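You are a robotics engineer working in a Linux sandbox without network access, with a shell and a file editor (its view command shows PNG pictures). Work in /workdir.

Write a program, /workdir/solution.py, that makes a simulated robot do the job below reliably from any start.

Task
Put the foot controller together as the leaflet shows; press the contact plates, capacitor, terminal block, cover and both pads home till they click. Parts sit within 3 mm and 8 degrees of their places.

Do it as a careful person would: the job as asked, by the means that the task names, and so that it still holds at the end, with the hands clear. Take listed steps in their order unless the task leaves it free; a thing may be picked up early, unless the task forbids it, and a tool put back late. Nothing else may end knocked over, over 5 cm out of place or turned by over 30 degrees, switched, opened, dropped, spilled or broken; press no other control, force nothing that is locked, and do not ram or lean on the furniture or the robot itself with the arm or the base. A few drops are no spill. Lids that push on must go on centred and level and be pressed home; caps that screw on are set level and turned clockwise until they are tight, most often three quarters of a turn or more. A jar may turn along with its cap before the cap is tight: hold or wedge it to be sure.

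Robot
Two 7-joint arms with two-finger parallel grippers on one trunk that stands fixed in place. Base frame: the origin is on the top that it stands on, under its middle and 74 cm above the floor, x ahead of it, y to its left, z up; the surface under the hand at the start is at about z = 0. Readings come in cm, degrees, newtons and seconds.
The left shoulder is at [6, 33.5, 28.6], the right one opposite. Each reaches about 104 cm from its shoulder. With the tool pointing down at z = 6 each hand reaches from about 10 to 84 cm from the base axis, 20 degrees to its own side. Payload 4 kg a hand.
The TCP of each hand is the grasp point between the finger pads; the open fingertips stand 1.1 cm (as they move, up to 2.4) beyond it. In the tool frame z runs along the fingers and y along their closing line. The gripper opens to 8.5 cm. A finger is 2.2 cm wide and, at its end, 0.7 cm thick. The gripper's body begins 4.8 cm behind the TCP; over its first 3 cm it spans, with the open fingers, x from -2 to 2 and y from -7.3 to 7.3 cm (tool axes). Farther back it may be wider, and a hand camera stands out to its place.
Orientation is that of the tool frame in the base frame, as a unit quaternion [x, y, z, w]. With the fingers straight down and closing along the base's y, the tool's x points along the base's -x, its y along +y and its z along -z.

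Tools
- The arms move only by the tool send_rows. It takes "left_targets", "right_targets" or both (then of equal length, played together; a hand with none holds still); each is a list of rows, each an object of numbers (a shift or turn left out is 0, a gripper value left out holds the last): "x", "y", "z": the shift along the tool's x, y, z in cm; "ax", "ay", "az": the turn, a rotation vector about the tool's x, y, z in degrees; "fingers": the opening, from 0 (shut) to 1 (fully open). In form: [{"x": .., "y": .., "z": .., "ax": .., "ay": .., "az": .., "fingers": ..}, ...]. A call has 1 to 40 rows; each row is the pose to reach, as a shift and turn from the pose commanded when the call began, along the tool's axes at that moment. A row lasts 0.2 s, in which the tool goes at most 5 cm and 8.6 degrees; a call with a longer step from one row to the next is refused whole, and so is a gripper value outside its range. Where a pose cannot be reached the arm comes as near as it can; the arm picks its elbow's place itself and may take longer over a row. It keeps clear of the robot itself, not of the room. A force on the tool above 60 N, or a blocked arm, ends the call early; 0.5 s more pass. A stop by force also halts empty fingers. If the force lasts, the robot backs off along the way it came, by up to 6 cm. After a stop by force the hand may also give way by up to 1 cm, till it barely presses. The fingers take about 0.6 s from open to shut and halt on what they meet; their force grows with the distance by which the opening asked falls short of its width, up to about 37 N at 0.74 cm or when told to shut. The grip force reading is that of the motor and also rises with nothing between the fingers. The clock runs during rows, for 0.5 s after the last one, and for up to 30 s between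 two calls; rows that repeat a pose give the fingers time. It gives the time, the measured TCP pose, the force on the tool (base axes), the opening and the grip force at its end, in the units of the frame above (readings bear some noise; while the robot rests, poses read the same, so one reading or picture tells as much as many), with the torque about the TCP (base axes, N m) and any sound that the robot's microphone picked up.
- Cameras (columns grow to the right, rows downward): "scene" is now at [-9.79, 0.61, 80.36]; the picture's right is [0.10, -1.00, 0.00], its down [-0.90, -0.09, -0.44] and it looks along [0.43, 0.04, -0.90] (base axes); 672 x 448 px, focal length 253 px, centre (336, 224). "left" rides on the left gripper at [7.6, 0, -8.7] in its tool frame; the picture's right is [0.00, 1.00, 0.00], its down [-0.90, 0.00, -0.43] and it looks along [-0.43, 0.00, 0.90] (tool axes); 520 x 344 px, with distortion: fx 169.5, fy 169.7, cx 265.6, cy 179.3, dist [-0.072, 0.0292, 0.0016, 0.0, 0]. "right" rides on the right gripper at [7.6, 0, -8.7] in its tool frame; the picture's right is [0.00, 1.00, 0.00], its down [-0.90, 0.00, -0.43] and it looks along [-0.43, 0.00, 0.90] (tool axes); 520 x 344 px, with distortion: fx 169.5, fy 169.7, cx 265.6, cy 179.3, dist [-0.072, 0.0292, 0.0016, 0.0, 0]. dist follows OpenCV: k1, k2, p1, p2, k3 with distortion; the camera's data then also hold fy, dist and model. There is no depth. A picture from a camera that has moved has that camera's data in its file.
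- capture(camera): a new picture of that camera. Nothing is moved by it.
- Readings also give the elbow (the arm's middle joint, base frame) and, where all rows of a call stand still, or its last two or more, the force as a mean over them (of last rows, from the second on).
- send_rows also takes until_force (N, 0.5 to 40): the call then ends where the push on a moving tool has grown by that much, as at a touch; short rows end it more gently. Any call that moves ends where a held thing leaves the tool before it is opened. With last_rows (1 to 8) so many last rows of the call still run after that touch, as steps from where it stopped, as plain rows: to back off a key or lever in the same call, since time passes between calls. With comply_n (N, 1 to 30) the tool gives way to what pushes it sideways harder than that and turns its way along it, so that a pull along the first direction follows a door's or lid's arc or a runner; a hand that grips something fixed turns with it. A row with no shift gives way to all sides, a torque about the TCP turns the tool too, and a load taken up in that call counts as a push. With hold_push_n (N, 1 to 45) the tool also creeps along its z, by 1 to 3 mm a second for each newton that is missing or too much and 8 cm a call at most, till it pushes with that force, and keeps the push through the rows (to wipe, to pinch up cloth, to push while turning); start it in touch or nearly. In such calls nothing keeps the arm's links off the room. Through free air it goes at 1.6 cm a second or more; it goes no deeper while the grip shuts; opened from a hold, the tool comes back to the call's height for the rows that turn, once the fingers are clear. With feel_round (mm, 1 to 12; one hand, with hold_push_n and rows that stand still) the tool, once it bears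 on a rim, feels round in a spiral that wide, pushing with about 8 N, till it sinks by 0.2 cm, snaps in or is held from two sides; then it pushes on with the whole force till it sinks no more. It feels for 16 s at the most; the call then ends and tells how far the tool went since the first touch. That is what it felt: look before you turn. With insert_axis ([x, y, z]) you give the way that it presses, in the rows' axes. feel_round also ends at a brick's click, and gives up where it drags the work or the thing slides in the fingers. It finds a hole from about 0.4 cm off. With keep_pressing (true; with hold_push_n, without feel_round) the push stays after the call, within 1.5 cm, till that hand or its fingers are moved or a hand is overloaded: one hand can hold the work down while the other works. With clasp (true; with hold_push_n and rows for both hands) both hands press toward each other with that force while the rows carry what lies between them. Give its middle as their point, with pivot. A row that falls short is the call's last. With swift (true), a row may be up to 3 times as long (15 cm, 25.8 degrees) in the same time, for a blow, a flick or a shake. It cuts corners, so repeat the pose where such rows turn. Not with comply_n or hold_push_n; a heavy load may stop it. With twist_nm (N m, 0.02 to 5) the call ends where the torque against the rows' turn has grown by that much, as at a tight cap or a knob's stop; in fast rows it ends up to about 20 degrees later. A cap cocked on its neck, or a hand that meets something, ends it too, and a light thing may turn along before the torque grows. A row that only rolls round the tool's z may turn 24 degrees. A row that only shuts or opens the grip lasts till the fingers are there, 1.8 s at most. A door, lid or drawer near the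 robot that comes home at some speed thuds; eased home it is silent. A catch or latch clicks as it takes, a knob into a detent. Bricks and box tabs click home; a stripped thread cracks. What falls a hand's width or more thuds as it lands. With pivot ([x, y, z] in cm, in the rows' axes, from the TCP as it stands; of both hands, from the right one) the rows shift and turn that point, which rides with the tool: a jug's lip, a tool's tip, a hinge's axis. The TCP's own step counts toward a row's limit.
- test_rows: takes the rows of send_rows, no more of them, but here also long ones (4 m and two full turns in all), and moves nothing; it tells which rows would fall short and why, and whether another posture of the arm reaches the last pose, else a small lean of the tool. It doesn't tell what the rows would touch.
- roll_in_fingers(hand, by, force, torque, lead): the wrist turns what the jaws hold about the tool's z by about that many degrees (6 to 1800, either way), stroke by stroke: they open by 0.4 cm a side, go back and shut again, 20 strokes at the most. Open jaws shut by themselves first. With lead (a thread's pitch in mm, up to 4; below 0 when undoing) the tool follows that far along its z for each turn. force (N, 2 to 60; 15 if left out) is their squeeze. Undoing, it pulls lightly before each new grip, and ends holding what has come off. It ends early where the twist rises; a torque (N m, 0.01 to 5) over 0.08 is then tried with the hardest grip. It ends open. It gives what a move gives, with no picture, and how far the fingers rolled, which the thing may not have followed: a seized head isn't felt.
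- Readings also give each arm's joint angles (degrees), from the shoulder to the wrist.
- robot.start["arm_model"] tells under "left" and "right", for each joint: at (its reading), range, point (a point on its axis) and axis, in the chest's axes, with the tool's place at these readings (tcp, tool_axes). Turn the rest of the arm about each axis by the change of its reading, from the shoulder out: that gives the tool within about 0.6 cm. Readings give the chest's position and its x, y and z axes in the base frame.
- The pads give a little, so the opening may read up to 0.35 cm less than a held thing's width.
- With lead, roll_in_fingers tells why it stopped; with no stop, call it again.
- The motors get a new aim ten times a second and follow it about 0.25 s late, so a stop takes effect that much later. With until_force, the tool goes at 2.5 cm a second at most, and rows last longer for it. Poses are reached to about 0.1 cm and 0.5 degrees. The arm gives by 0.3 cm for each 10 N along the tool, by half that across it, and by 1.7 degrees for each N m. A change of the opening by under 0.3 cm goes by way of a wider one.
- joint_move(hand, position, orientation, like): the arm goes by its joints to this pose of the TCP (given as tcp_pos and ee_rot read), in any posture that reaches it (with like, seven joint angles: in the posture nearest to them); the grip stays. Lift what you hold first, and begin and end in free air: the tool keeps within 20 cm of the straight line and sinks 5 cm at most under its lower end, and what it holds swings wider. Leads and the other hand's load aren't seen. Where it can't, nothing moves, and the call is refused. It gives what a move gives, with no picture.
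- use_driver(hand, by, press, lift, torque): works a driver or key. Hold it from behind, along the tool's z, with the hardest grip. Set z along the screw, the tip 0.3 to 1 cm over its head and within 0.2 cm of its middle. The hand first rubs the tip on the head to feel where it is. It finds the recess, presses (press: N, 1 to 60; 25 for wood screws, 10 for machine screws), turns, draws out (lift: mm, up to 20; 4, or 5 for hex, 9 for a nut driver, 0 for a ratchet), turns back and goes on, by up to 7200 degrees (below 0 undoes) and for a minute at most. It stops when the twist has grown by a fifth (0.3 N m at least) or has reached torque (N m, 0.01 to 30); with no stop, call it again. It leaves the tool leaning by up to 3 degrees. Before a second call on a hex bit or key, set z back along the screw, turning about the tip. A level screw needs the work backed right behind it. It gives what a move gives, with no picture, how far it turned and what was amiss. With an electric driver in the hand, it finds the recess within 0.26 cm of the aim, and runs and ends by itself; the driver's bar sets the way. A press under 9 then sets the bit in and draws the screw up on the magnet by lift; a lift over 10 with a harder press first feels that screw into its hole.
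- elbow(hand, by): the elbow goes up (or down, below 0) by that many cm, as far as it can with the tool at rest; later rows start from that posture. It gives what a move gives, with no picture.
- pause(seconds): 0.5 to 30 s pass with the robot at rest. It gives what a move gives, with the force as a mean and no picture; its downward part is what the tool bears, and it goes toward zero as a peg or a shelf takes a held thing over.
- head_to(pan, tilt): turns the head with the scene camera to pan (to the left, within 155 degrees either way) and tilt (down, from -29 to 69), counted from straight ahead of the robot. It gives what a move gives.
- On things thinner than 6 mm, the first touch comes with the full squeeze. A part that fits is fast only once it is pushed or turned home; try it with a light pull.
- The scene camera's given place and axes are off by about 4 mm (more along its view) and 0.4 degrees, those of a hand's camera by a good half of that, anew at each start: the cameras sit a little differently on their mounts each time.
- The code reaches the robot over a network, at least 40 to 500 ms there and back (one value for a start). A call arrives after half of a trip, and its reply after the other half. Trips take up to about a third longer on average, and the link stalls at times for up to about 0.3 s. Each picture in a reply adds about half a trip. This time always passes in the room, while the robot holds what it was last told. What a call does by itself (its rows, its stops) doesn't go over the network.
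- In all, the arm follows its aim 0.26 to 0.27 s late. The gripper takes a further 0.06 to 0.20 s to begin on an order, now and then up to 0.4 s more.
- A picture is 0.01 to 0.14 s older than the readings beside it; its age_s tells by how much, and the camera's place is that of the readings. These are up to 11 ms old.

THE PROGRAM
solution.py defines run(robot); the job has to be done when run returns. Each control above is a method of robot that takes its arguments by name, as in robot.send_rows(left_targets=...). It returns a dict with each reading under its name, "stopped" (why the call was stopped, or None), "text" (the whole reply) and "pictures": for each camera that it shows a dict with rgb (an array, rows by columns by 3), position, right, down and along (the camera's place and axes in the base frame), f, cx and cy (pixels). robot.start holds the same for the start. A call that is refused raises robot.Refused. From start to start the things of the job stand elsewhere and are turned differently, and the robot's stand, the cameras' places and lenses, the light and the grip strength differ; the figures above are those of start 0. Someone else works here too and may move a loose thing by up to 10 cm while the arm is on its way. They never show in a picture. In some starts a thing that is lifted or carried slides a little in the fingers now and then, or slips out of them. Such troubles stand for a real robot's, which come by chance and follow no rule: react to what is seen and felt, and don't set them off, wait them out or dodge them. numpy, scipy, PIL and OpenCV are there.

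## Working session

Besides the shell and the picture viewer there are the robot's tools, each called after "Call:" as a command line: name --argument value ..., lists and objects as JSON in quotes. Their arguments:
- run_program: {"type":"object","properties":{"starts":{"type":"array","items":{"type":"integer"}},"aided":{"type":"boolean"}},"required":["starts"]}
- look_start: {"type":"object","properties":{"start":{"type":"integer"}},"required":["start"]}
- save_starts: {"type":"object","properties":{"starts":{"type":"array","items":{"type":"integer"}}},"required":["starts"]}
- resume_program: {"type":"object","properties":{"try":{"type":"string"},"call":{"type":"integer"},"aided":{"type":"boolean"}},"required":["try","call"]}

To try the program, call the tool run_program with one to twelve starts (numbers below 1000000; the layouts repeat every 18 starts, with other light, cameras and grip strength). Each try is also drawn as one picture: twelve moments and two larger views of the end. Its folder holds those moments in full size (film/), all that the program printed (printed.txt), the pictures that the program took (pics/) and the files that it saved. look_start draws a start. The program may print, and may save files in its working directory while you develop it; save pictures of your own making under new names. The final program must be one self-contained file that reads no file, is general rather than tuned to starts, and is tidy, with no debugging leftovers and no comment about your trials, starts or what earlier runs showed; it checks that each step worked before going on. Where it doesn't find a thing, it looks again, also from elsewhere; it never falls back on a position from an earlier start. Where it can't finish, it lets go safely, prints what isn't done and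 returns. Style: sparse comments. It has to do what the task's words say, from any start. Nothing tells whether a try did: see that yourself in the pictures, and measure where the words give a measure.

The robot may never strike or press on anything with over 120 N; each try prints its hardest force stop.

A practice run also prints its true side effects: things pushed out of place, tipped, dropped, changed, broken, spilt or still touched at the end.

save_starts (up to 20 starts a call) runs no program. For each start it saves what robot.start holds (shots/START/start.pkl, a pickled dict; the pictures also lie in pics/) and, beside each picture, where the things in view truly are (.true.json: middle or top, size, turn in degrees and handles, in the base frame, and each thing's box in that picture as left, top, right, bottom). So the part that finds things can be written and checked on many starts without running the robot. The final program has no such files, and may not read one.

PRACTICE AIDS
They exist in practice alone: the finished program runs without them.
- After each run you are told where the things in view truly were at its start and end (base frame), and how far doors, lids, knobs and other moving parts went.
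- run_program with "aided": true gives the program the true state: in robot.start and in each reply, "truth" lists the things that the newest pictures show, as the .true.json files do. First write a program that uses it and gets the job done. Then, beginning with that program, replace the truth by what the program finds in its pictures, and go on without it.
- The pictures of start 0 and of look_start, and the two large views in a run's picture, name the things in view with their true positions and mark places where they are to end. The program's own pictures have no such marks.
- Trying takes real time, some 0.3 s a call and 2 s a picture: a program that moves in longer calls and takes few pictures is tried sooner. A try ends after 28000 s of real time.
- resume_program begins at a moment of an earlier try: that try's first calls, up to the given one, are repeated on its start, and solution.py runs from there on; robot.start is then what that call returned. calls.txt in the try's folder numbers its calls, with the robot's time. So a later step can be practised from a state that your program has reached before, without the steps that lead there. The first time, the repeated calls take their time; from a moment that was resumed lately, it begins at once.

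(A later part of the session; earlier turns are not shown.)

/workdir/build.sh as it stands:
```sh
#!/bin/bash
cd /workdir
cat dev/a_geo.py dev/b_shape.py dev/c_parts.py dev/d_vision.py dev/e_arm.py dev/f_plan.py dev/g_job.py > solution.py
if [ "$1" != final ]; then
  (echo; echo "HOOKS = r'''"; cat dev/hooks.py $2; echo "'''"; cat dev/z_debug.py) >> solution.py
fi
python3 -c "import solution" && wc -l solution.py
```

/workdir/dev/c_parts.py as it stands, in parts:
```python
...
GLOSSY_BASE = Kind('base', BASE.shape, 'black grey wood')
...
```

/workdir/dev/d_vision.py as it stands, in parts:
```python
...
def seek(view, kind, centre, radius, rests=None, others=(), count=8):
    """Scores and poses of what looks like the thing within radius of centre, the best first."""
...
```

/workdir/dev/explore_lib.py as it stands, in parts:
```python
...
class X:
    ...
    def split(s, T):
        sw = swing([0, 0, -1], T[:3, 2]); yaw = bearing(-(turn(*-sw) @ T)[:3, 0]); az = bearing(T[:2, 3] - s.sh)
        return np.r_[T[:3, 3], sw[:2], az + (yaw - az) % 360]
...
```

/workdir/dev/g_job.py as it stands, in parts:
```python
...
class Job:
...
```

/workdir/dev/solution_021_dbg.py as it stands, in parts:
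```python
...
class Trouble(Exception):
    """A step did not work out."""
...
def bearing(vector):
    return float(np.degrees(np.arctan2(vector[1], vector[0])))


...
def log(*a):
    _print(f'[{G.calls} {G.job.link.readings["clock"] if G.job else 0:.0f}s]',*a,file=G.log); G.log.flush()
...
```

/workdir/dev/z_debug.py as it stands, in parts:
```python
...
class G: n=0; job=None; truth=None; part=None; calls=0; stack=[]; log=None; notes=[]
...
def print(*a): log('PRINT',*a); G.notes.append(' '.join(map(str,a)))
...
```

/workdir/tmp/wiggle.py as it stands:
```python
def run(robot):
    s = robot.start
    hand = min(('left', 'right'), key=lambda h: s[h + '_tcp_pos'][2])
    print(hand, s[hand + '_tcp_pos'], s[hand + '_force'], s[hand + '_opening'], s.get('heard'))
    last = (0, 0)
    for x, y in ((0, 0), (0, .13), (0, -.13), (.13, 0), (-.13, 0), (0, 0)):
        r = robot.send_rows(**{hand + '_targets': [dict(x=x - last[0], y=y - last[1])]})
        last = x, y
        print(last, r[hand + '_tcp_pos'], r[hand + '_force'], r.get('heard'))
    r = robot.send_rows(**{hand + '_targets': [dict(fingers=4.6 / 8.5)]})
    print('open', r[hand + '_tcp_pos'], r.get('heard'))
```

Call:
resume_program --try "035_start404" --call 200

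```text
start 404: the program ran to its end; ended at 332 s after 7 calls; force stops 0; side effects: none; picture: runs/039_start404/film.png
truly, at the start (base frame, cm): porcelain block middle [24.9, 31.4, 1.3], turned 35.0 degrees; carbon rod middle [31.4, 40.5, 1.4], turned -90.0 degrees; carbon rod middle [36.4, 40.5, 1.4], turned -90.0 degrees; porcelain plate middle [44.0, 44.8, 0.4], turned -90.0 degrees; return spring middle [11.2, 24.4, 1.1], turned 26.0 degrees; plunger middle [33.8, -13.0, 1.7], turned -108.0 degrees; contact plate middle [17.0, 10.6, 1.1], turned 97.0 degrees; contact plate middle [34.6, 32.6, 1.1], turned 20.0 degrees; capacitor middle [25.4, 39.1, 1.0], turned -101.0 degrees; terminal block middle [41.1, 0.7, 0.9], turned -143.0 degrees; controller cover middle [18.8, -4.5, 2.0], turned 103.0 degrees; toe pad middle [42.4, 6.4, 0.6], turned 34.0 degrees; heel pad middle [49.5, -13.5, 0.6], turned 124.0 degrees; armature middle [39.9, -23.1, 6.7], turned -90.0 degrees; controller base middle [26.4, 17.0, 1.3], turned -90.0 degrees; controller leaflet middle [60.7, 15.3, 13.3], turned -88.0 degrees
truly, at the end (base frame, cm): porcelain block middle [26.4, 20.1, 2.0], turned 90.0 degrees; carbon rod middle [25.1, 20.2, 1.9], turned -90.0 degrees; carbon rod middle [27.6, 20.2, 1.9], turned -90.0 degrees; porcelain plate middle [44.0, 44.8, 0.4], turned -90.0 degrees; return spring middle [11.2, 24.4, 1.1], turned 26.0 degrees; plunger middle [33.8, -13.0, 1.7], turned -108.0 degrees; contact plate middle [26.4, 23.5, 2.4], turned 90.0 degrees; contact plate middle [26.4, 16.8, 2.4], turned 91.0 degrees; capacitor middle [25.4, 39.1, 1.0], turned -101.0 degrees; terminal block middle [41.1, 0.7, 0.9], turned -143.0 degrees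; controller cover middle [12.3, -4.3, 2.0], turned 98.0 degrees; toe pad middle [42.4, 6.4, 0.6], turned 34.0 degrees; heel pad middle [49.5, -13.5, 0.6], turned 124.0 degrees; controller base middle [26.4, 16.9, 1.3], turned -90.0 degrees; folded blue t-shirt middle [23.6, 58.5, 3.1], turned -89.0 degrees; controller leaflet middle [60.7, 15.3, 13.3], turned -88.0 degrees
right [26.38, 16.72, 4.76] [-0.3, -0.4, 1.2] 3.8 None
(0, 0) [26.4, 16.73, 4.76] [-0.4, -0.5, 0.2] None
(0, 0.13) [26.5, 16.74, 4.75] [-0.9, -0.3, 1.2] None
(0, -0.13) [26.31, 16.74, 4.77] [0.7, -1.5, -0.5] None
(0.13, 0) [26.36, 16.77, 4.76] [0.4, -3.0, 0.9] None
(-0.13, 0) [26.43, 16.59, 4.79] [-0.1, -0.6, 0.4] None
(0, 0) [26.38, 16.7, 4.75] [-0.1, -0.8, 0.6] None
open [26.38, 16.71, 4.74] None
```

```bash
cd /workdir && cp solution.py tmp/wiggle.py && cp dev/final_v2.py solution.py
```

```text
(no output)
```

```bash
cd /workdir; python3 - <<'E'
import glob,re,collections
import numpy as np
rows=collections.defaultdict(list)
for f in sorted(glob.glob('runs/0[23]*_start*/log.txt')):
    if any(k in f for k in('029_','031_','032_','033_')): continue
    L=open(f).read().split('\n'); n=0
    for i,l in enumerate(L):
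        if 'close_look contact' in l:
            n+=1; seg=L[i+1:i+14]; c=[x for x in seg if 'choose' in x]
            k=[j for j,x in enumerate(seg) if '] carry  ' in x]
            if not c or not k or 'fit True' not in c[0]: continue
            rest=[x for x in seg[k[0]+1:] if 'elbow' not in x.lower()]
            if not rest: continue
            if 'snap' in rest[0]: rows[min(n,2),'pop' if len(rest)>2 and 'pop' in rest[2] else 'snap'].append(f[5:-8])
            elif 'probe' in rest[0]: rows[min(n,2),'none'].append(f[5:-8]+rest[0][rest[0].rfind('['):]+c[0][c[0].find('lean'):][:10])
for k,v in sorted(rows.items()): print(k,len(v),v if k[1]!='snap' else '')
E
```

```text
(1, 'none') 11 ['021_start25[-0.07  0.07  1.64]lean 0>0 u', '022_start35[-0.04 -0.07  1.02]lean 0>0 u', '026_start105[0.   0.04 1.  ]lean 8>8 u', '026_start231[-0.02  0.06  1.63]lean 8>8 u', '026_start232[-0.   -0.04  0.98]lean 0>0 u', '027_start213[-0.09 -0.07  1.57]lean 8>8 u', '027_start300[-0.07  0.09  1.65]lean 8>8 u', '027_start301[-0.04 -0.06  1.53]lean 0>0 u', '034_start325[-0.11  0.17  1.79]lean 0>0 u', '034_start335[0.04 0.07 1.64]lean 0>0 u', '038_start412[-0.08  0.05  1.54]lean 0>0 u']
(1, 'snap') 40 
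(2, 'none') 12 ['021_start26[-0.03  0.07  1.67]lean 8>8 u', '021_start29[-0.05  0.06  1.03]lean 0>0 u', '022_start39[-0.05  0.08  1.61]lean 0>0 u', '022_start40[-0.09  0.06  1.56]lean 0>0 u', '027_start303[ 0.03 -0.01  1.56]lean 0>0 u', '027_start304[0.   0.04 1.71]lean 0>0 u', '027_start309[-0.07 -0.05  1.  ]lean 0>0 u', '027_start310[-0.11  0.01  1.63]lean 0>0 u', '034_start325[-0.02  0.03  1.62]lean 8>8 u', '034_start327[-0.03 -0.    1.61]lean 0>0 u', '034_start331[-0.05 -0.03  1.55]lean 0>0 u', '034_start332[ 0.04 -0.1   1.59]lean 8>8 u']
(2, 'pop') 3 ['021_start27', '022_start37', '027_start308']
(2, 'snap') 40 
```

```bash
cd /workdir && cat > solution.py <<'E'
def run(robot):
    s = robot.start
    hand = min(('left', 'right'), key=lambda h: s[h + '_tcp_pos'][2])
    print(hand, s[hand + '_tcp_pos'], s[hand + '_ee_rot'], s[hand + '_force'], s.get('heard'))
    last = (0, 0)
    for x, y in ((0, 0), (.13, 0), (-.13, 0), (0, .13), (0, -.13)):
        r = robot.send_rows(**{hand + '_targets': [dict(x=x - last[0], y=y - last[1], z=z) for z in (-.2, -.2, 0, .25, .5, .75, 1)]}, until_force=10)
        last = x, y
        print(last, r[hand + '_tcp_pos'], r[hand + '_force'], r.get('heard'))
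        if r.get('heard'):
            break
    r = robot.send_rows(**{hand + '_targets': [dict(fingers=4.6 / 8.5)]})
    print('open', r[hand + '_tcp_pos'], r.get('heard'))
E
```

```text
(no output)
```

Call:
resume_program --try "035_start404" --call 200

```text
start 404: the program ran to its end; ended at 329 s after 2 calls; force stops 0; side effects: none; picture: runs/040_start404/film.png
truly, at the start (base frame, cm): porcelain block middle [24.9, 31.4, 1.3], turned 35.0 degrees; carbon rod middle [31.4, 40.5, 1.4], turned -90.0 degrees; carbon rod middle [36.4, 40.5, 1.4], turned -90.0 degrees; porcelain plate middle [44.0, 44.8, 0.4], turned -90.0 degrees; return spring middle [11.2, 24.4, 1.1], turned 26.0 degrees; plunger middle [33.8, -13.0, 1.7], turned -108.0 degrees; contact plate middle [17.0, 10.6, 1.1], turned 97.0 degrees; contact plate middle [34.6, 32.6, 1.1], turned 20.0 degrees; capacitor middle [25.4, 39.1, 1.0], turned -101.0 degrees; terminal block middle [41.1, 0.7, 0.9], turned -143.0 degrees; controller cover middle [18.8, -4.5, 2.0], turned 103.0 degrees; toe pad middle [42.4, 6.4, 0.6], turned 34.0 degrees; heel pad middle [49.5, -13.5, 0.6], turned 124.0 degrees; armature middle [39.9, -23.1, 6.7], turned -90.0 degrees; controller base middle [26.4, 17.0, 1.3], turned -90.0 degrees; controller leaflet middle [60.7, 15.3, 13.3], turned -88.0 degrees
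truly, at the end (base frame, cm): porcelain block middle [26.4, 20.2, 2.0], turned 90.0 degrees; carbon rod middle [25.2, 20.3, 1.9], turned -90.0 degrees; carbon rod middle [27.7, 20.2, 1.9], turned -90.0 degrees; porcelain plate middle [44.0, 44.8, 0.4], turned -90.0 degrees; return spring middle [11.2, 24.4, 1.1], turned 26.0 degrees; plunger middle [33.8, -13.0, 1.7], turned -108.0 degrees; contact plate middle [26.4, 23.6, 2.4], turned 90.0 degrees; contact plate middle [26.4, 16.8, 2.4], turned 91.0 degrees; capacitor middle [25.4, 39.1, 1.0], turned -101.0 degrees; terminal block middle [41.1, 0.7, 0.9], turned -143.0 degrees; controller cover middle [12.3, -4.3, 2.0], turned 98.0 degrees; toe pad middle [42.4, 6.4, 0.6], turned 34.0 degrees; heel pad middle [49.5, -13.5, 0.6], turned 124.0 degrees; controller base middle [26.4, 16.9, 1.3], turned -90.0 degrees; folded blue t-shirt middle [23.6, 58.5, 3.1], turned -89.0 degrees; controller leaflet middle [60.7, 15.3, 13.3], turned -88.0 degrees
right [26.38, 16.72, 4.76] [0.704, 0.707, 0.05, -0.052] [-0.3, -0.4, 1.2] None
(0, 0) [26.41, 16.72, 4.76] [0.0, -0.2, 0.2] snap
open [26.41, 16.72, 4.76] None
```

Call:
resume_program --try "037_start413" --call 190

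```text
start 413: the program ran to its end; ended at 335 s after 4 calls; force stops 0; side effects: none; picture: runs/041_start413/film.png
truly, at the start (base frame, cm): porcelain block middle [14.5, 25.9, 1.3], turned -92.0 degrees; carbon rod middle [31.4, 36.0, 1.4], turned -90.0 degrees; carbon rod middle [36.4, 35.5, 1.4], turned -90.0 degrees; porcelain plate middle [39.3, 20.2, 0.4], turned 96.0 degrees; return spring middle [22.2, 0.0, 1.1], turned -158.0 degrees; plunger middle [42.1, 1.3, 1.7], turned 176.0 degrees; contact plate middle [28.5, 31.3, 1.1], turned -10.0 degrees; contact plate middle [42.7, 36.1, 1.1], turned -127.0 degrees; capacitor middle [45.0, 21.6, 1.0], turned 133.0 degrees; terminal block middle [15.3, 4.9, 0.9], turned -151.0 degrees; controller cover middle [20.0, -12.5, 2.0], turned -23.0 degrees; toe pad middle [40.3, 13.2, 0.6], turned 5.0 degrees; heel pad middle [38.1, -9.4, 0.6], turned 38.0 degrees; controller base middle [26.4, 12.0, 1.3], turned -90.0 degrees; red sock middle [27.1, 76.2, 0.7], its own corners (two of the hem, then the upper outer ends) [[13.7, 88.8, 1.5], [22.5, 69.3, 0.3], [44.6, 67.9, 0.8], [44.5, 75.4, 1.3]], the middle of its top edge [25.3, 78.5, 0.5], 100% lying open; red sock middle [27.1, 76.3, 0.2], its own corners (two of the hem, then the upper outer ends) [[13.6, 89.1, 0.5], [22.5, 69.3, 0.1], [44.7, 67.9, 0.2], [44.6, 75.6, 0.2]], the middle of its top edge [25.2, 78.6, 0.1], 100% lying open
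truly, at the end (base frame, cm): porcelain block middle [26.5, 15.3, 2.0], turned -90.0 degrees; carbon rod middle [25.2, 15.4, 1.9], turned -90.0 degrees; carbon rod middle [27.7, 15.3, 1.9], turned -90.0 degrees; porcelain plate middle [39.3, 20.2, 0.4], turned 96.0 degrees; return spring middle [22.2, 0.0, 1.1], turned -158.0 degrees; plunger middle [42.1, 1.3, 1.7], turned 176.0 degrees; contact plate middle [26.5, 18.7, 2.4], turned -89.0 degrees; contact plate middle [26.5, 11.9, 2.4], turned 89.0 degrees; capacitor middle [45.0, 21.6, 1.0], turned 133.0 degrees; terminal block middle [15.3, 4.9, 0.9], turned -151.0 degrees; controller cover middle [20.0, -12.5, 2.0], turned -23.0 degrees; toe pad middle [40.3, 13.2, 0.6], turned 5.0 degrees; heel pad middle [38.1, -9.4, 0.6], turned 38.0 degrees; controller base middle [26.4, 12.0, 1.3], turned -90.0 degrees; top end bell middle [24.9, -70.0, 2.5], turned -90.0 degrees; controller leaflet middle [62.1, 14.1, 13.3], turned -90.0 degrees
left [26.4, 11.78, 4.65] [-0.705, 0.71, 0.0, 0.002] [-0.3, 0.3, 0.6] None
(0, 0) [26.44, 11.76, 4.66] [-0.4, -0.3, 0.9] None
(0.13, 0) [26.48, 11.69, 4.66] [-1.0, 1.1, 1.2] None
(-0.13, 0) [26.47, 11.84, 4.66] [-1.2, -3.0, 0.4] snap
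open [26.48, 11.91, 4.65] pop
```

Call:
resume_program --try "037_start419" --call 199

```text
start 419: the program ran to its end; ended at 389 s after 6 calls; force stops 0; side effects: none; picture: runs/042_start419/film.png
truly, at the start (base frame, cm): porcelain block middle [60.8, 27.5, 1.3], turned 172.0 degrees; carbon rod middle [75.6, 52.4, 1.4], turned -135.0 degrees; carbon rod middle [79.1, 48.9, 1.4], turned -135.0 degrees; porcelain plate middle [87.5, 47.8, 0.4], turned -89.0 degrees; return spring middle [44.5, 26.5, 1.1], turned -156.0 degrees; plunger middle [45.4, 4.6, 1.7], turned 145.0 degrees; contact plate middle [59.1, 57.4, 1.1], turned 39.0 degrees; contact plate middle [77.9, 40.5, 1.1], turned -97.0 degrees; capacitor middle [70.5, 40.8, 1.0], turned -70.0 degrees; terminal block middle [45.9, 19.8, 0.9], turned 148.0 degrees; controller cover middle [34.5, 36.5, 2.0], turned -58.0 degrees; toe pad middle [37.7, 17.8, 0.6], turned -154.0 degrees; heel pad middle [51.3, 24.6, 0.6], turned -175.0 degrees; armature middle [36.6, 1.4, 6.7], turned -135.0 degrees; stud sleeve middle [31.5, -3.7, 4.5], turned -135.0 degrees; stud sleeve middle [27.4, -7.8, 4.5], turned -135.0 degrees
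truly, at the end (base frame, cm): porcelain block middle [57.6, 41.6, 2.0], turned -135.0 degrees; carbon rod middle [58.5, 40.7, 1.9], turned 45.0 degrees; carbon rod middle [56.7, 42.5, 1.9], turned 45.0 degrees; porcelain plate middle [87.5, 47.8, 0.4], turned -89.0 degrees; return spring middle [44.5, 26.5, 1.1], turned -156.0 degrees; plunger middle [45.4, 4.6, 1.7], turned 145.0 degrees; contact plate middle [60.0, 44.0, 2.4], turned 44.0 degrees; contact plate middle [55.2, 39.2, 2.4], turned 47.0 degrees; capacitor middle [70.5, 40.8, 1.0], turned -70.0 degrees; terminal block middle [45.9, 19.8, 0.9], turned 148.0 degrees; controller cover middle [34.5, 36.5, 2.0], turned -58.0 degrees; toe pad middle [37.7, 17.8, 0.6], turned -154.0 degrees; heel pad middle [51.3, 24.6, 0.6], turned -175.0 degrees; controller base middle [55.4, 39.3, 1.3], turned -135.0 degrees; controller leaflet middle [81.3, 18.2, 13.3], turned -134.0 degrees; stud sleeve middle [31.5, -3.7, 4.5], turned -135.0 degrees
left [55.33, 39.25, 4.85] [0.921, 0.383, -0.064, 0.026] [0.3, -0.2, -0.1] None
(0, 0) [55.34, 39.25, 4.86] [0.0, 1.1, 0.8] None
(0.13, 0) [55.4, 39.3, 4.86] [-0.2, 0.4, 0.9] None
(-0.13, 0) [55.28, 39.21, 4.88] [1.0, 1.7, -0.6] None
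(0, 0.13) [55.33, 39.16, 4.88] [0.0, 0.7, 0.2] None
(0, -0.13) [55.23, 39.25, 4.86] [2.4, -1.4, 0.3] None
open [55.16, 39.32, 4.85] None
```

```bash
cd /workdir && cp solution.py tmp/wiggle.py && cp dev/final_v2.py solution.py
```

```text
(no output)
```

```bash
cd /workdir && cat > dev/h_anew.py <<'E'
_ob=orient_base; G.ob=0
def orient_base(view,rough):
    r=_ob(view,rough); G.ob+=1; s=seek(view,GLOSSY_BASE,rough[:3,3],6,count=1)
    log('ORIENT',G.ob,[round(x[0],2) for x in s],None if r is None else (r[:2,3],round(bearing(r[:3,0]),1)))
    return r if G.ob>5 else None
_fit=Job.fit
def fit(s,p):
    if s.parts.index(p)>0: p.pose=None; raise Trouble('enough')
    _fit(s,p)
Job.fit=fit
E
./build.sh dbg dev/h_anew.py
```

```text
1696 solution.py
```

Call:
run_program --starts '[410,414,419]' --aided true

```text
start 410: the program ran to its end; ended at 219 s after 118 calls; force stops 0; side effects: none; picture: runs/043_start410/film.png
truly, at the start (base frame, cm): porcelain block middle [8.8, 9.4, 1.3], turned 64.0 degrees; carbon rod middle [26.4, 35.5, 1.4], turned -90.0 degrees; carbon rod middle [31.4, 35.5, 1.4], turned -90.0 degrees; porcelain plate middle [9.0, 22.1, 0.4], turned -28.0 degrees; return spring middle [15.4, 23.2, 1.1], turned -34.0 degrees; plunger middle [39.4, 23.9, 1.7], turned 19.0 degrees; contact plate middle [37.0, 2.7, 1.1], turned 108.0 degrees; contact plate middle [34.4, 29.0, 1.1], turned -170.0 degrees; capacitor middle [26.3, 26.3, 1.0], turned 97.0 degrees; terminal block middle [39.5, -6.8, 0.9], turned -102.0 degrees; controller cover middle [20.6, -9.6, 2.0], turned -141.0 degrees; toe pad middle [35.0, -16.0, 0.6], turned 148.0 degrees; heel pad middle [38.6, 11.6, 0.6], turned 155.0 degrees; controller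 leaflet middle [54.6, 9.4, 13.3], turned -93.0 degrees; armature middle [34.9, -28.1, 6.7], turned -90.0 degrees; oil ring middle [26.9, -24.9, 0.4], turned -90.0 degrees
truly, at the end (base frame, cm): porcelain block middle [21.3, 15.2, 2.0], turned 90.0 degrees; carbon rod middle [26.4, 35.5, 1.4], turned -90.0 degrees; carbon rod middle [31.4, 35.5, 1.4], turned -90.0 degrees; porcelain plate middle [9.0, 22.1, 0.4], turned -28.0 degrees; return spring middle [15.4, 23.2, 1.1], turned -34.0 degrees; plunger middle [39.4, 23.9, 1.7], turned 19.0 degrees; contact plate middle [37.0, 2.7, 1.1], turned 108.0 degrees; contact plate middle [34.4, 29.0, 1.1], turned -170.0 degrees; capacitor middle [26.3, 26.3, 1.0], turned 97.0 degrees; terminal block middle [39.5, -6.8, 0.9], turned -102.0 degrees; controller cover middle [20.6, -9.6, 2.0], turned -141.0 degrees; toe pad middle [35.0, -16.0, 0.6], turned 148.0 degrees; heel pad middle [38.6, 11.6, 0.6], turned 155.0 degrees; top end bell middle [19.9, -70.0, 2.5], turned -90.0 degrees; red sock middle [22.1, 76.2, 0.7], its own corners (two of the hem, then the upper outer ends) [[8.7, 88.8, 1.5], [17.5, 69.3, 0.3], [39.6, 67.9, 0.8], [39.5, 75.4, 1.3]], the middle of its top edge [20.3, 78.4, 0.5], 100% lying open; folded blue t-shirt middle [18.6, 53.5, 3.1], turned -89.0 degrees
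done 1 cpu 51 | Looking again: the base is not where it seemed to be. | The carbon rod: enough. | Stopped: the carbon rod could not be fitted. Not fitted: carbon rod, carbon rod, contact plate, contact plate, porcelain plate, capacitor, terminal block, spring, plunger, cover, heel pad, toe pad.

start 414: the program ran to its end; ended at 234 s after 113 calls; force stops 0; side effects: none; picture: runs/043_start414/film.png
truly, at the start (base frame, cm): porcelain block middle [16.2, 16.2, 1.3], turned -111.0 degrees; carbon rod middle [31.4, 35.5, 1.4], turned -90.0 degrees; carbon rod middle [36.4, 35.5, 1.4], turned -90.0 degrees; porcelain plate middle [42.1, 28.7, 0.4], turned 19.0 degrees; return spring middle [42.6, 5.4, 1.1], turned -77.0 degrees; plunger middle [40.9, 0.4, 1.7], turned -98.0 degrees; contact plate middle [34.4, 4.3, 1.1], turned 62.0 degrees; contact plate middle [34.3, 24.1, 1.1], turned -110.0 degrees; capacitor middle [45.8, 11.3, 1.0], turned 121.0 degrees; terminal block middle [25.5, 25.3, 0.9], turned -52.0 degrees; controller cover middle [19.5, -9.7, 2.0], turned 101.0 degrees; toe pad middle [44.0, -9.1, 0.6], turned -74.0 degrees; heel pad middle [31.8, -12.2, 0.6], turned 14.0 degrees; controller leaflet middle [59.9, 10.8, 13.3], turned -89.0 degrees; controller base middle [26.4, 12.0, 1.3], turned -90.0 degrees; folded blue t-shirt middle [23.6, 53.5, 3.1], turned -89.0 degrees
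truly, at the end (base frame, cm): porcelain block middle [26.4, 15.2, 2.0], turned -90.0 degrees; carbon rod middle [31.4, 35.5, 1.4], turned -90.0 degrees; carbon rod middle [36.4, 35.5, 1.4], turned -90.0 degrees; porcelain plate middle [42.1, 28.7, 0.4], turned 19.0 degrees; return spring middle [42.6, 5.4, 1.1], turned -77.0 degrees; plunger middle [40.9, 0.4, 1.7], turned -98.0 degrees; contact plate middle [34.4, 4.3, 1.1], turned 62.0 degrees; contact plate middle [34.3, 24.1, 1.1], turned -110.0 degrees; capacitor middle [45.8, 11.3, 1.0], turned 121.0 degrees; terminal block middle [25.5, 25.3, 0.9], turned -52.0 degrees; controller cover middle [19.5, -9.7, 2.0], turned 101.0 degrees; toe pad middle [44.0, -9.1, 0.6], turned -74.0 degrees; heel pad middle [31.8, -12.2, 0.6], turned 14.0 degrees; top end bell middle [24.9, -70.0, 2.5], turned -90.0 degrees; folded blue t-shirt middle [23.6, 53.5, 3.1], turned -89.0 degrees; red sock middle [27.1, 76.2, 0.7], its own corners (two of the hem, then the upper outer ends) [[13.7, 88.8, 1.5], [22.5, 69.3, 0.3], [44.6, 67.9, 0.8], [44.5, 75.4, 1.3]], the middle of its top edge [25.3, 78.5, 0.5], 100% lying open
done 1 cpu 49 | Looking again: the base is not where it seemed to be. | The carbon rod: enough. | Stopped: the carbon rod could not be fitted. Not fitted: carbon rod, carbon rod, contact plate, contact plate, porcelain plate, capacitor, terminal block, spring, plunger, cover, heel pad, toe pad.

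start 419: the program ran to its end; ended at 197 s after 106 calls; force stops 0; side effects: none; picture: runs/043_start419/film.png
truly, at the start (base frame, cm): porcelain block middle [60.8, 27.5, 1.3], turned 172.0 degrees; carbon rod middle [75.6, 52.4, 1.4], turned -135.0 degrees; carbon rod middle [79.1, 48.9, 1.4], turned -135.0 degrees; porcelain plate middle [87.5, 47.8, 0.4], turned -89.0 degrees; return spring middle [44.5, 26.5, 1.1], turned -156.0 degrees; plunger middle [45.4, 4.6, 1.7], turned 145.0 degrees; contact plate middle [59.1, 57.4, 1.1], turned 39.0 degrees; contact plate middle [77.9, 40.5, 1.1], turned -97.0 degrees; capacitor middle [70.5, 40.8, 1.0], turned -70.0 degrees; terminal block middle [45.9, 19.8, 0.9], turned 148.0 degrees; controller cover middle [34.5, 36.5, 2.0], turned -58.0 degrees; toe pad middle [37.7, 17.8, 0.6], turned -154.0 degrees; heel pad middle [51.3, 24.6, 0.6], turned -175.0 degrees; armature middle [36.6, 1.4, 6.7], turned -135.0 degrees; stud sleeve middle [31.5, -3.7, 4.5], turned -135.0 degrees; stud sleeve middle [27.4, -7.8, 4.5], turned -135.0 degrees
truly, at the end (base frame, cm): porcelain block middle [57.6, 41.6, 2.0], turned -135.0 degrees; carbon rod middle [75.6, 52.4, 1.4], turned -135.0 degrees; carbon rod middle [79.1, 48.9, 1.4], turned -135.0 degrees; porcelain plate middle [87.5, 47.8, 0.4], turned -89.0 degrees; return spring middle [44.5, 26.5, 1.1], turned -156.0 degrees; plunger middle [45.4, 4.6, 1.7], turned 145.0 degrees; contact plate middle [59.1, 57.4, 1.1], turned 39.0 degrees; contact plate middle [77.9, 40.5, 1.1], turned -97.0 degrees; capacitor middle [70.5, 40.8, 1.0], turned -70.0 degrees; terminal block middle [45.9, 19.8, 0.9], turned 148.0 degrees; controller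 cover middle [34.5, 36.5, 2.0], turned -58.0 degrees; toe pad middle [37.7, 17.8, 0.6], turned -154.0 degrees; heel pad middle [51.3, 24.6, 0.6], turned -175.0 degrees; stud sleeve middle [31.5, -3.7, 4.5], turned -135.0 degrees; stud sleeve middle [27.4, -7.8, 4.5], turned -135.0 degrees; armature middle [36.6, 1.4, 6.7], turned -135.0 degrees
done 1 cpu 45 | Looking again: the base is not where it seemed to be. | The carbon rod: enough. | Stopped: the carbon rod could not be fitted. Not fitted: carbon rod, carbon rod, contact plate, contact plate, porcelain plate, capacitor, terminal block, spring, plunger, cover, heel pad, toe pad.
```

```bash
cd /workdir && grep -hE "ORIENT|TROUBLE|fit_mounts|STOP|EXTRA|OFFSET|untangle" runs/043*/log.txt | cut -c1-100; ./build.sh final
```

```text
[12 30s] ORIENT 1 [0.82] (array([21.56, 11.77]), -90.0)
[16 36s] ORIENT 2 [0.74] (array([21.61, 12.14]), -90.0)
[20 43s] ORIENT 3 [0.82] (array([21.26, 12.28]), -90.0)
[25 51s] ORIENT 4 [0.72] (array([21.21, 11.96]), -89.9)
[25 51s] calibrate TROUBLE the base is not where it seemed to be
[36 75s] ORIENT 5 [0.82] (array([21.56, 11.83]), -89.9)
[40 81s] ORIENT 6 [0.75] (array([21.61, 12.09]), -90.0)
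[57 105s] fit_mounts [21.4 12.   0. ] -90.02 [ 7.6  0.  -8.7] [0. 0. 0.] [ 7.5  -0.   -8.73] [-0.28 
[81 134s] fit_mounts [21.39 12.01  0.  ] -90.06 [ 7.6  0.  -8.7] [0. 0. 0.] [ 7.53  0.   -8.74] [-0.
[110 200s]   OFFSET inspect porcelain-block 0.09 [ 0.02 -0.06 -0.07]  lean 1 ERR [ 0.04 -0.01 -0.1 ]
[11 27s] ORIENT 1 [0.74] (array([26.52, 12.03]), -90.0)
[15 34s] ORIENT 2 [0.69] (array([26.17, 12.2 ]), -90.1)
[19 41s] ORIENT 3 [0.76] (array([26.21, 12.1 ]), -90.2)
[24 51s] ORIENT 4 [0.7] (array([26.56, 11.94]), -90.2)
[24 51s] calibrate TROUBLE the base is not where it seemed to be
[36 79s] ORIENT 5 [0.76] (array([26.47, 12.14]), -90.3)
[40 86s] ORIENT 6 [0.67] (array([26.2 , 12.23]), -90.0)
[57 115s] fit_mounts [26.4 12.  -0. ] -90.10 [ 7.6  0.  -8.7] [0. 0. 0.] [ 7.81  0.19 -9.35] [-0.36 
[81 149s] fit_mounts [26.4  12.01 -0.  ] -90.00 [ 7.6  0.  -8.7] [0. 0. 0.] [ 7.84  0.2  -9.36] [-0.
[104 212s]   OFFSET inspect porcelain-block 0.16 [-0.04  0.06 -0.14] ] lean 0 ERR [ 0.06  0.05 -0.17
[9 23s] ORIENT 1 [0.8] (array([55.67, 38.98]), -135.2)
[13 29s] ORIENT 2 [0.73] (array([55.6 , 39.14]), -135.1)
[17 36s] ORIENT 3 [0.81] (array([55.32, 39.7 ]), -135.0)
[22 43s] ORIENT 4 [0.73] (array([55.09, 39.22]), -135.2)
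[22 43s] calibrate TROUBLE the base is not where it seemed to be
[32 67s] ORIENT 5 [0.79] (array([55.66, 39.  ]), -135.3)
[36 73s] ORIENT 6 [0.75] (array([55.56, 39.17]), -135.0)
[53 98s] fit_mounts [55.44 39.3  -0.  ] -134.88 [ 7.39  0.16 -8.23] [-0.09  0.07 -0.2 ] [ 7.6  0.  -
[77 128s] fit_mounts [55.44 39.31 -0.  ] -134.94 [ 7.39  0.2  -8.24] [-0.09 -0.06 -0.21] [ 7.6  0.  
[101 186s]   OFFSET inspect porcelain-block 0.12 [ 0.05 -0.05 -0.09] ] lean 0 ERR [ 0.03 -0.03 -0.12
1581 solution.py
```

```bash
cd /workdir && cp solution.py dev/final_v3.py && grep -n -i "truth\|pickle\|open(\|HOOKS\|debug" solution.py; python3 - <<'E'
import ast,re,collections
src=open('solution.py').read(); words=collections.Counter(re.findall(r'\w+',src)); t=ast.parse(src)
names={n.name for n in ast.walk(t) if isinstance(n,(ast.FunctionDef,ast.ClassDef))}|{x.id for n in t.body if isinstance(n,ast.Assign) for g in n.targets for x in ast.walk(g) if isinstance(x,ast.Name)}
print('unused:',[n for n in names if words[n]<2],'longest line',max(map(len,src.split('\n'))))
E
```

```text
unused: ['run'] longest line 125
```

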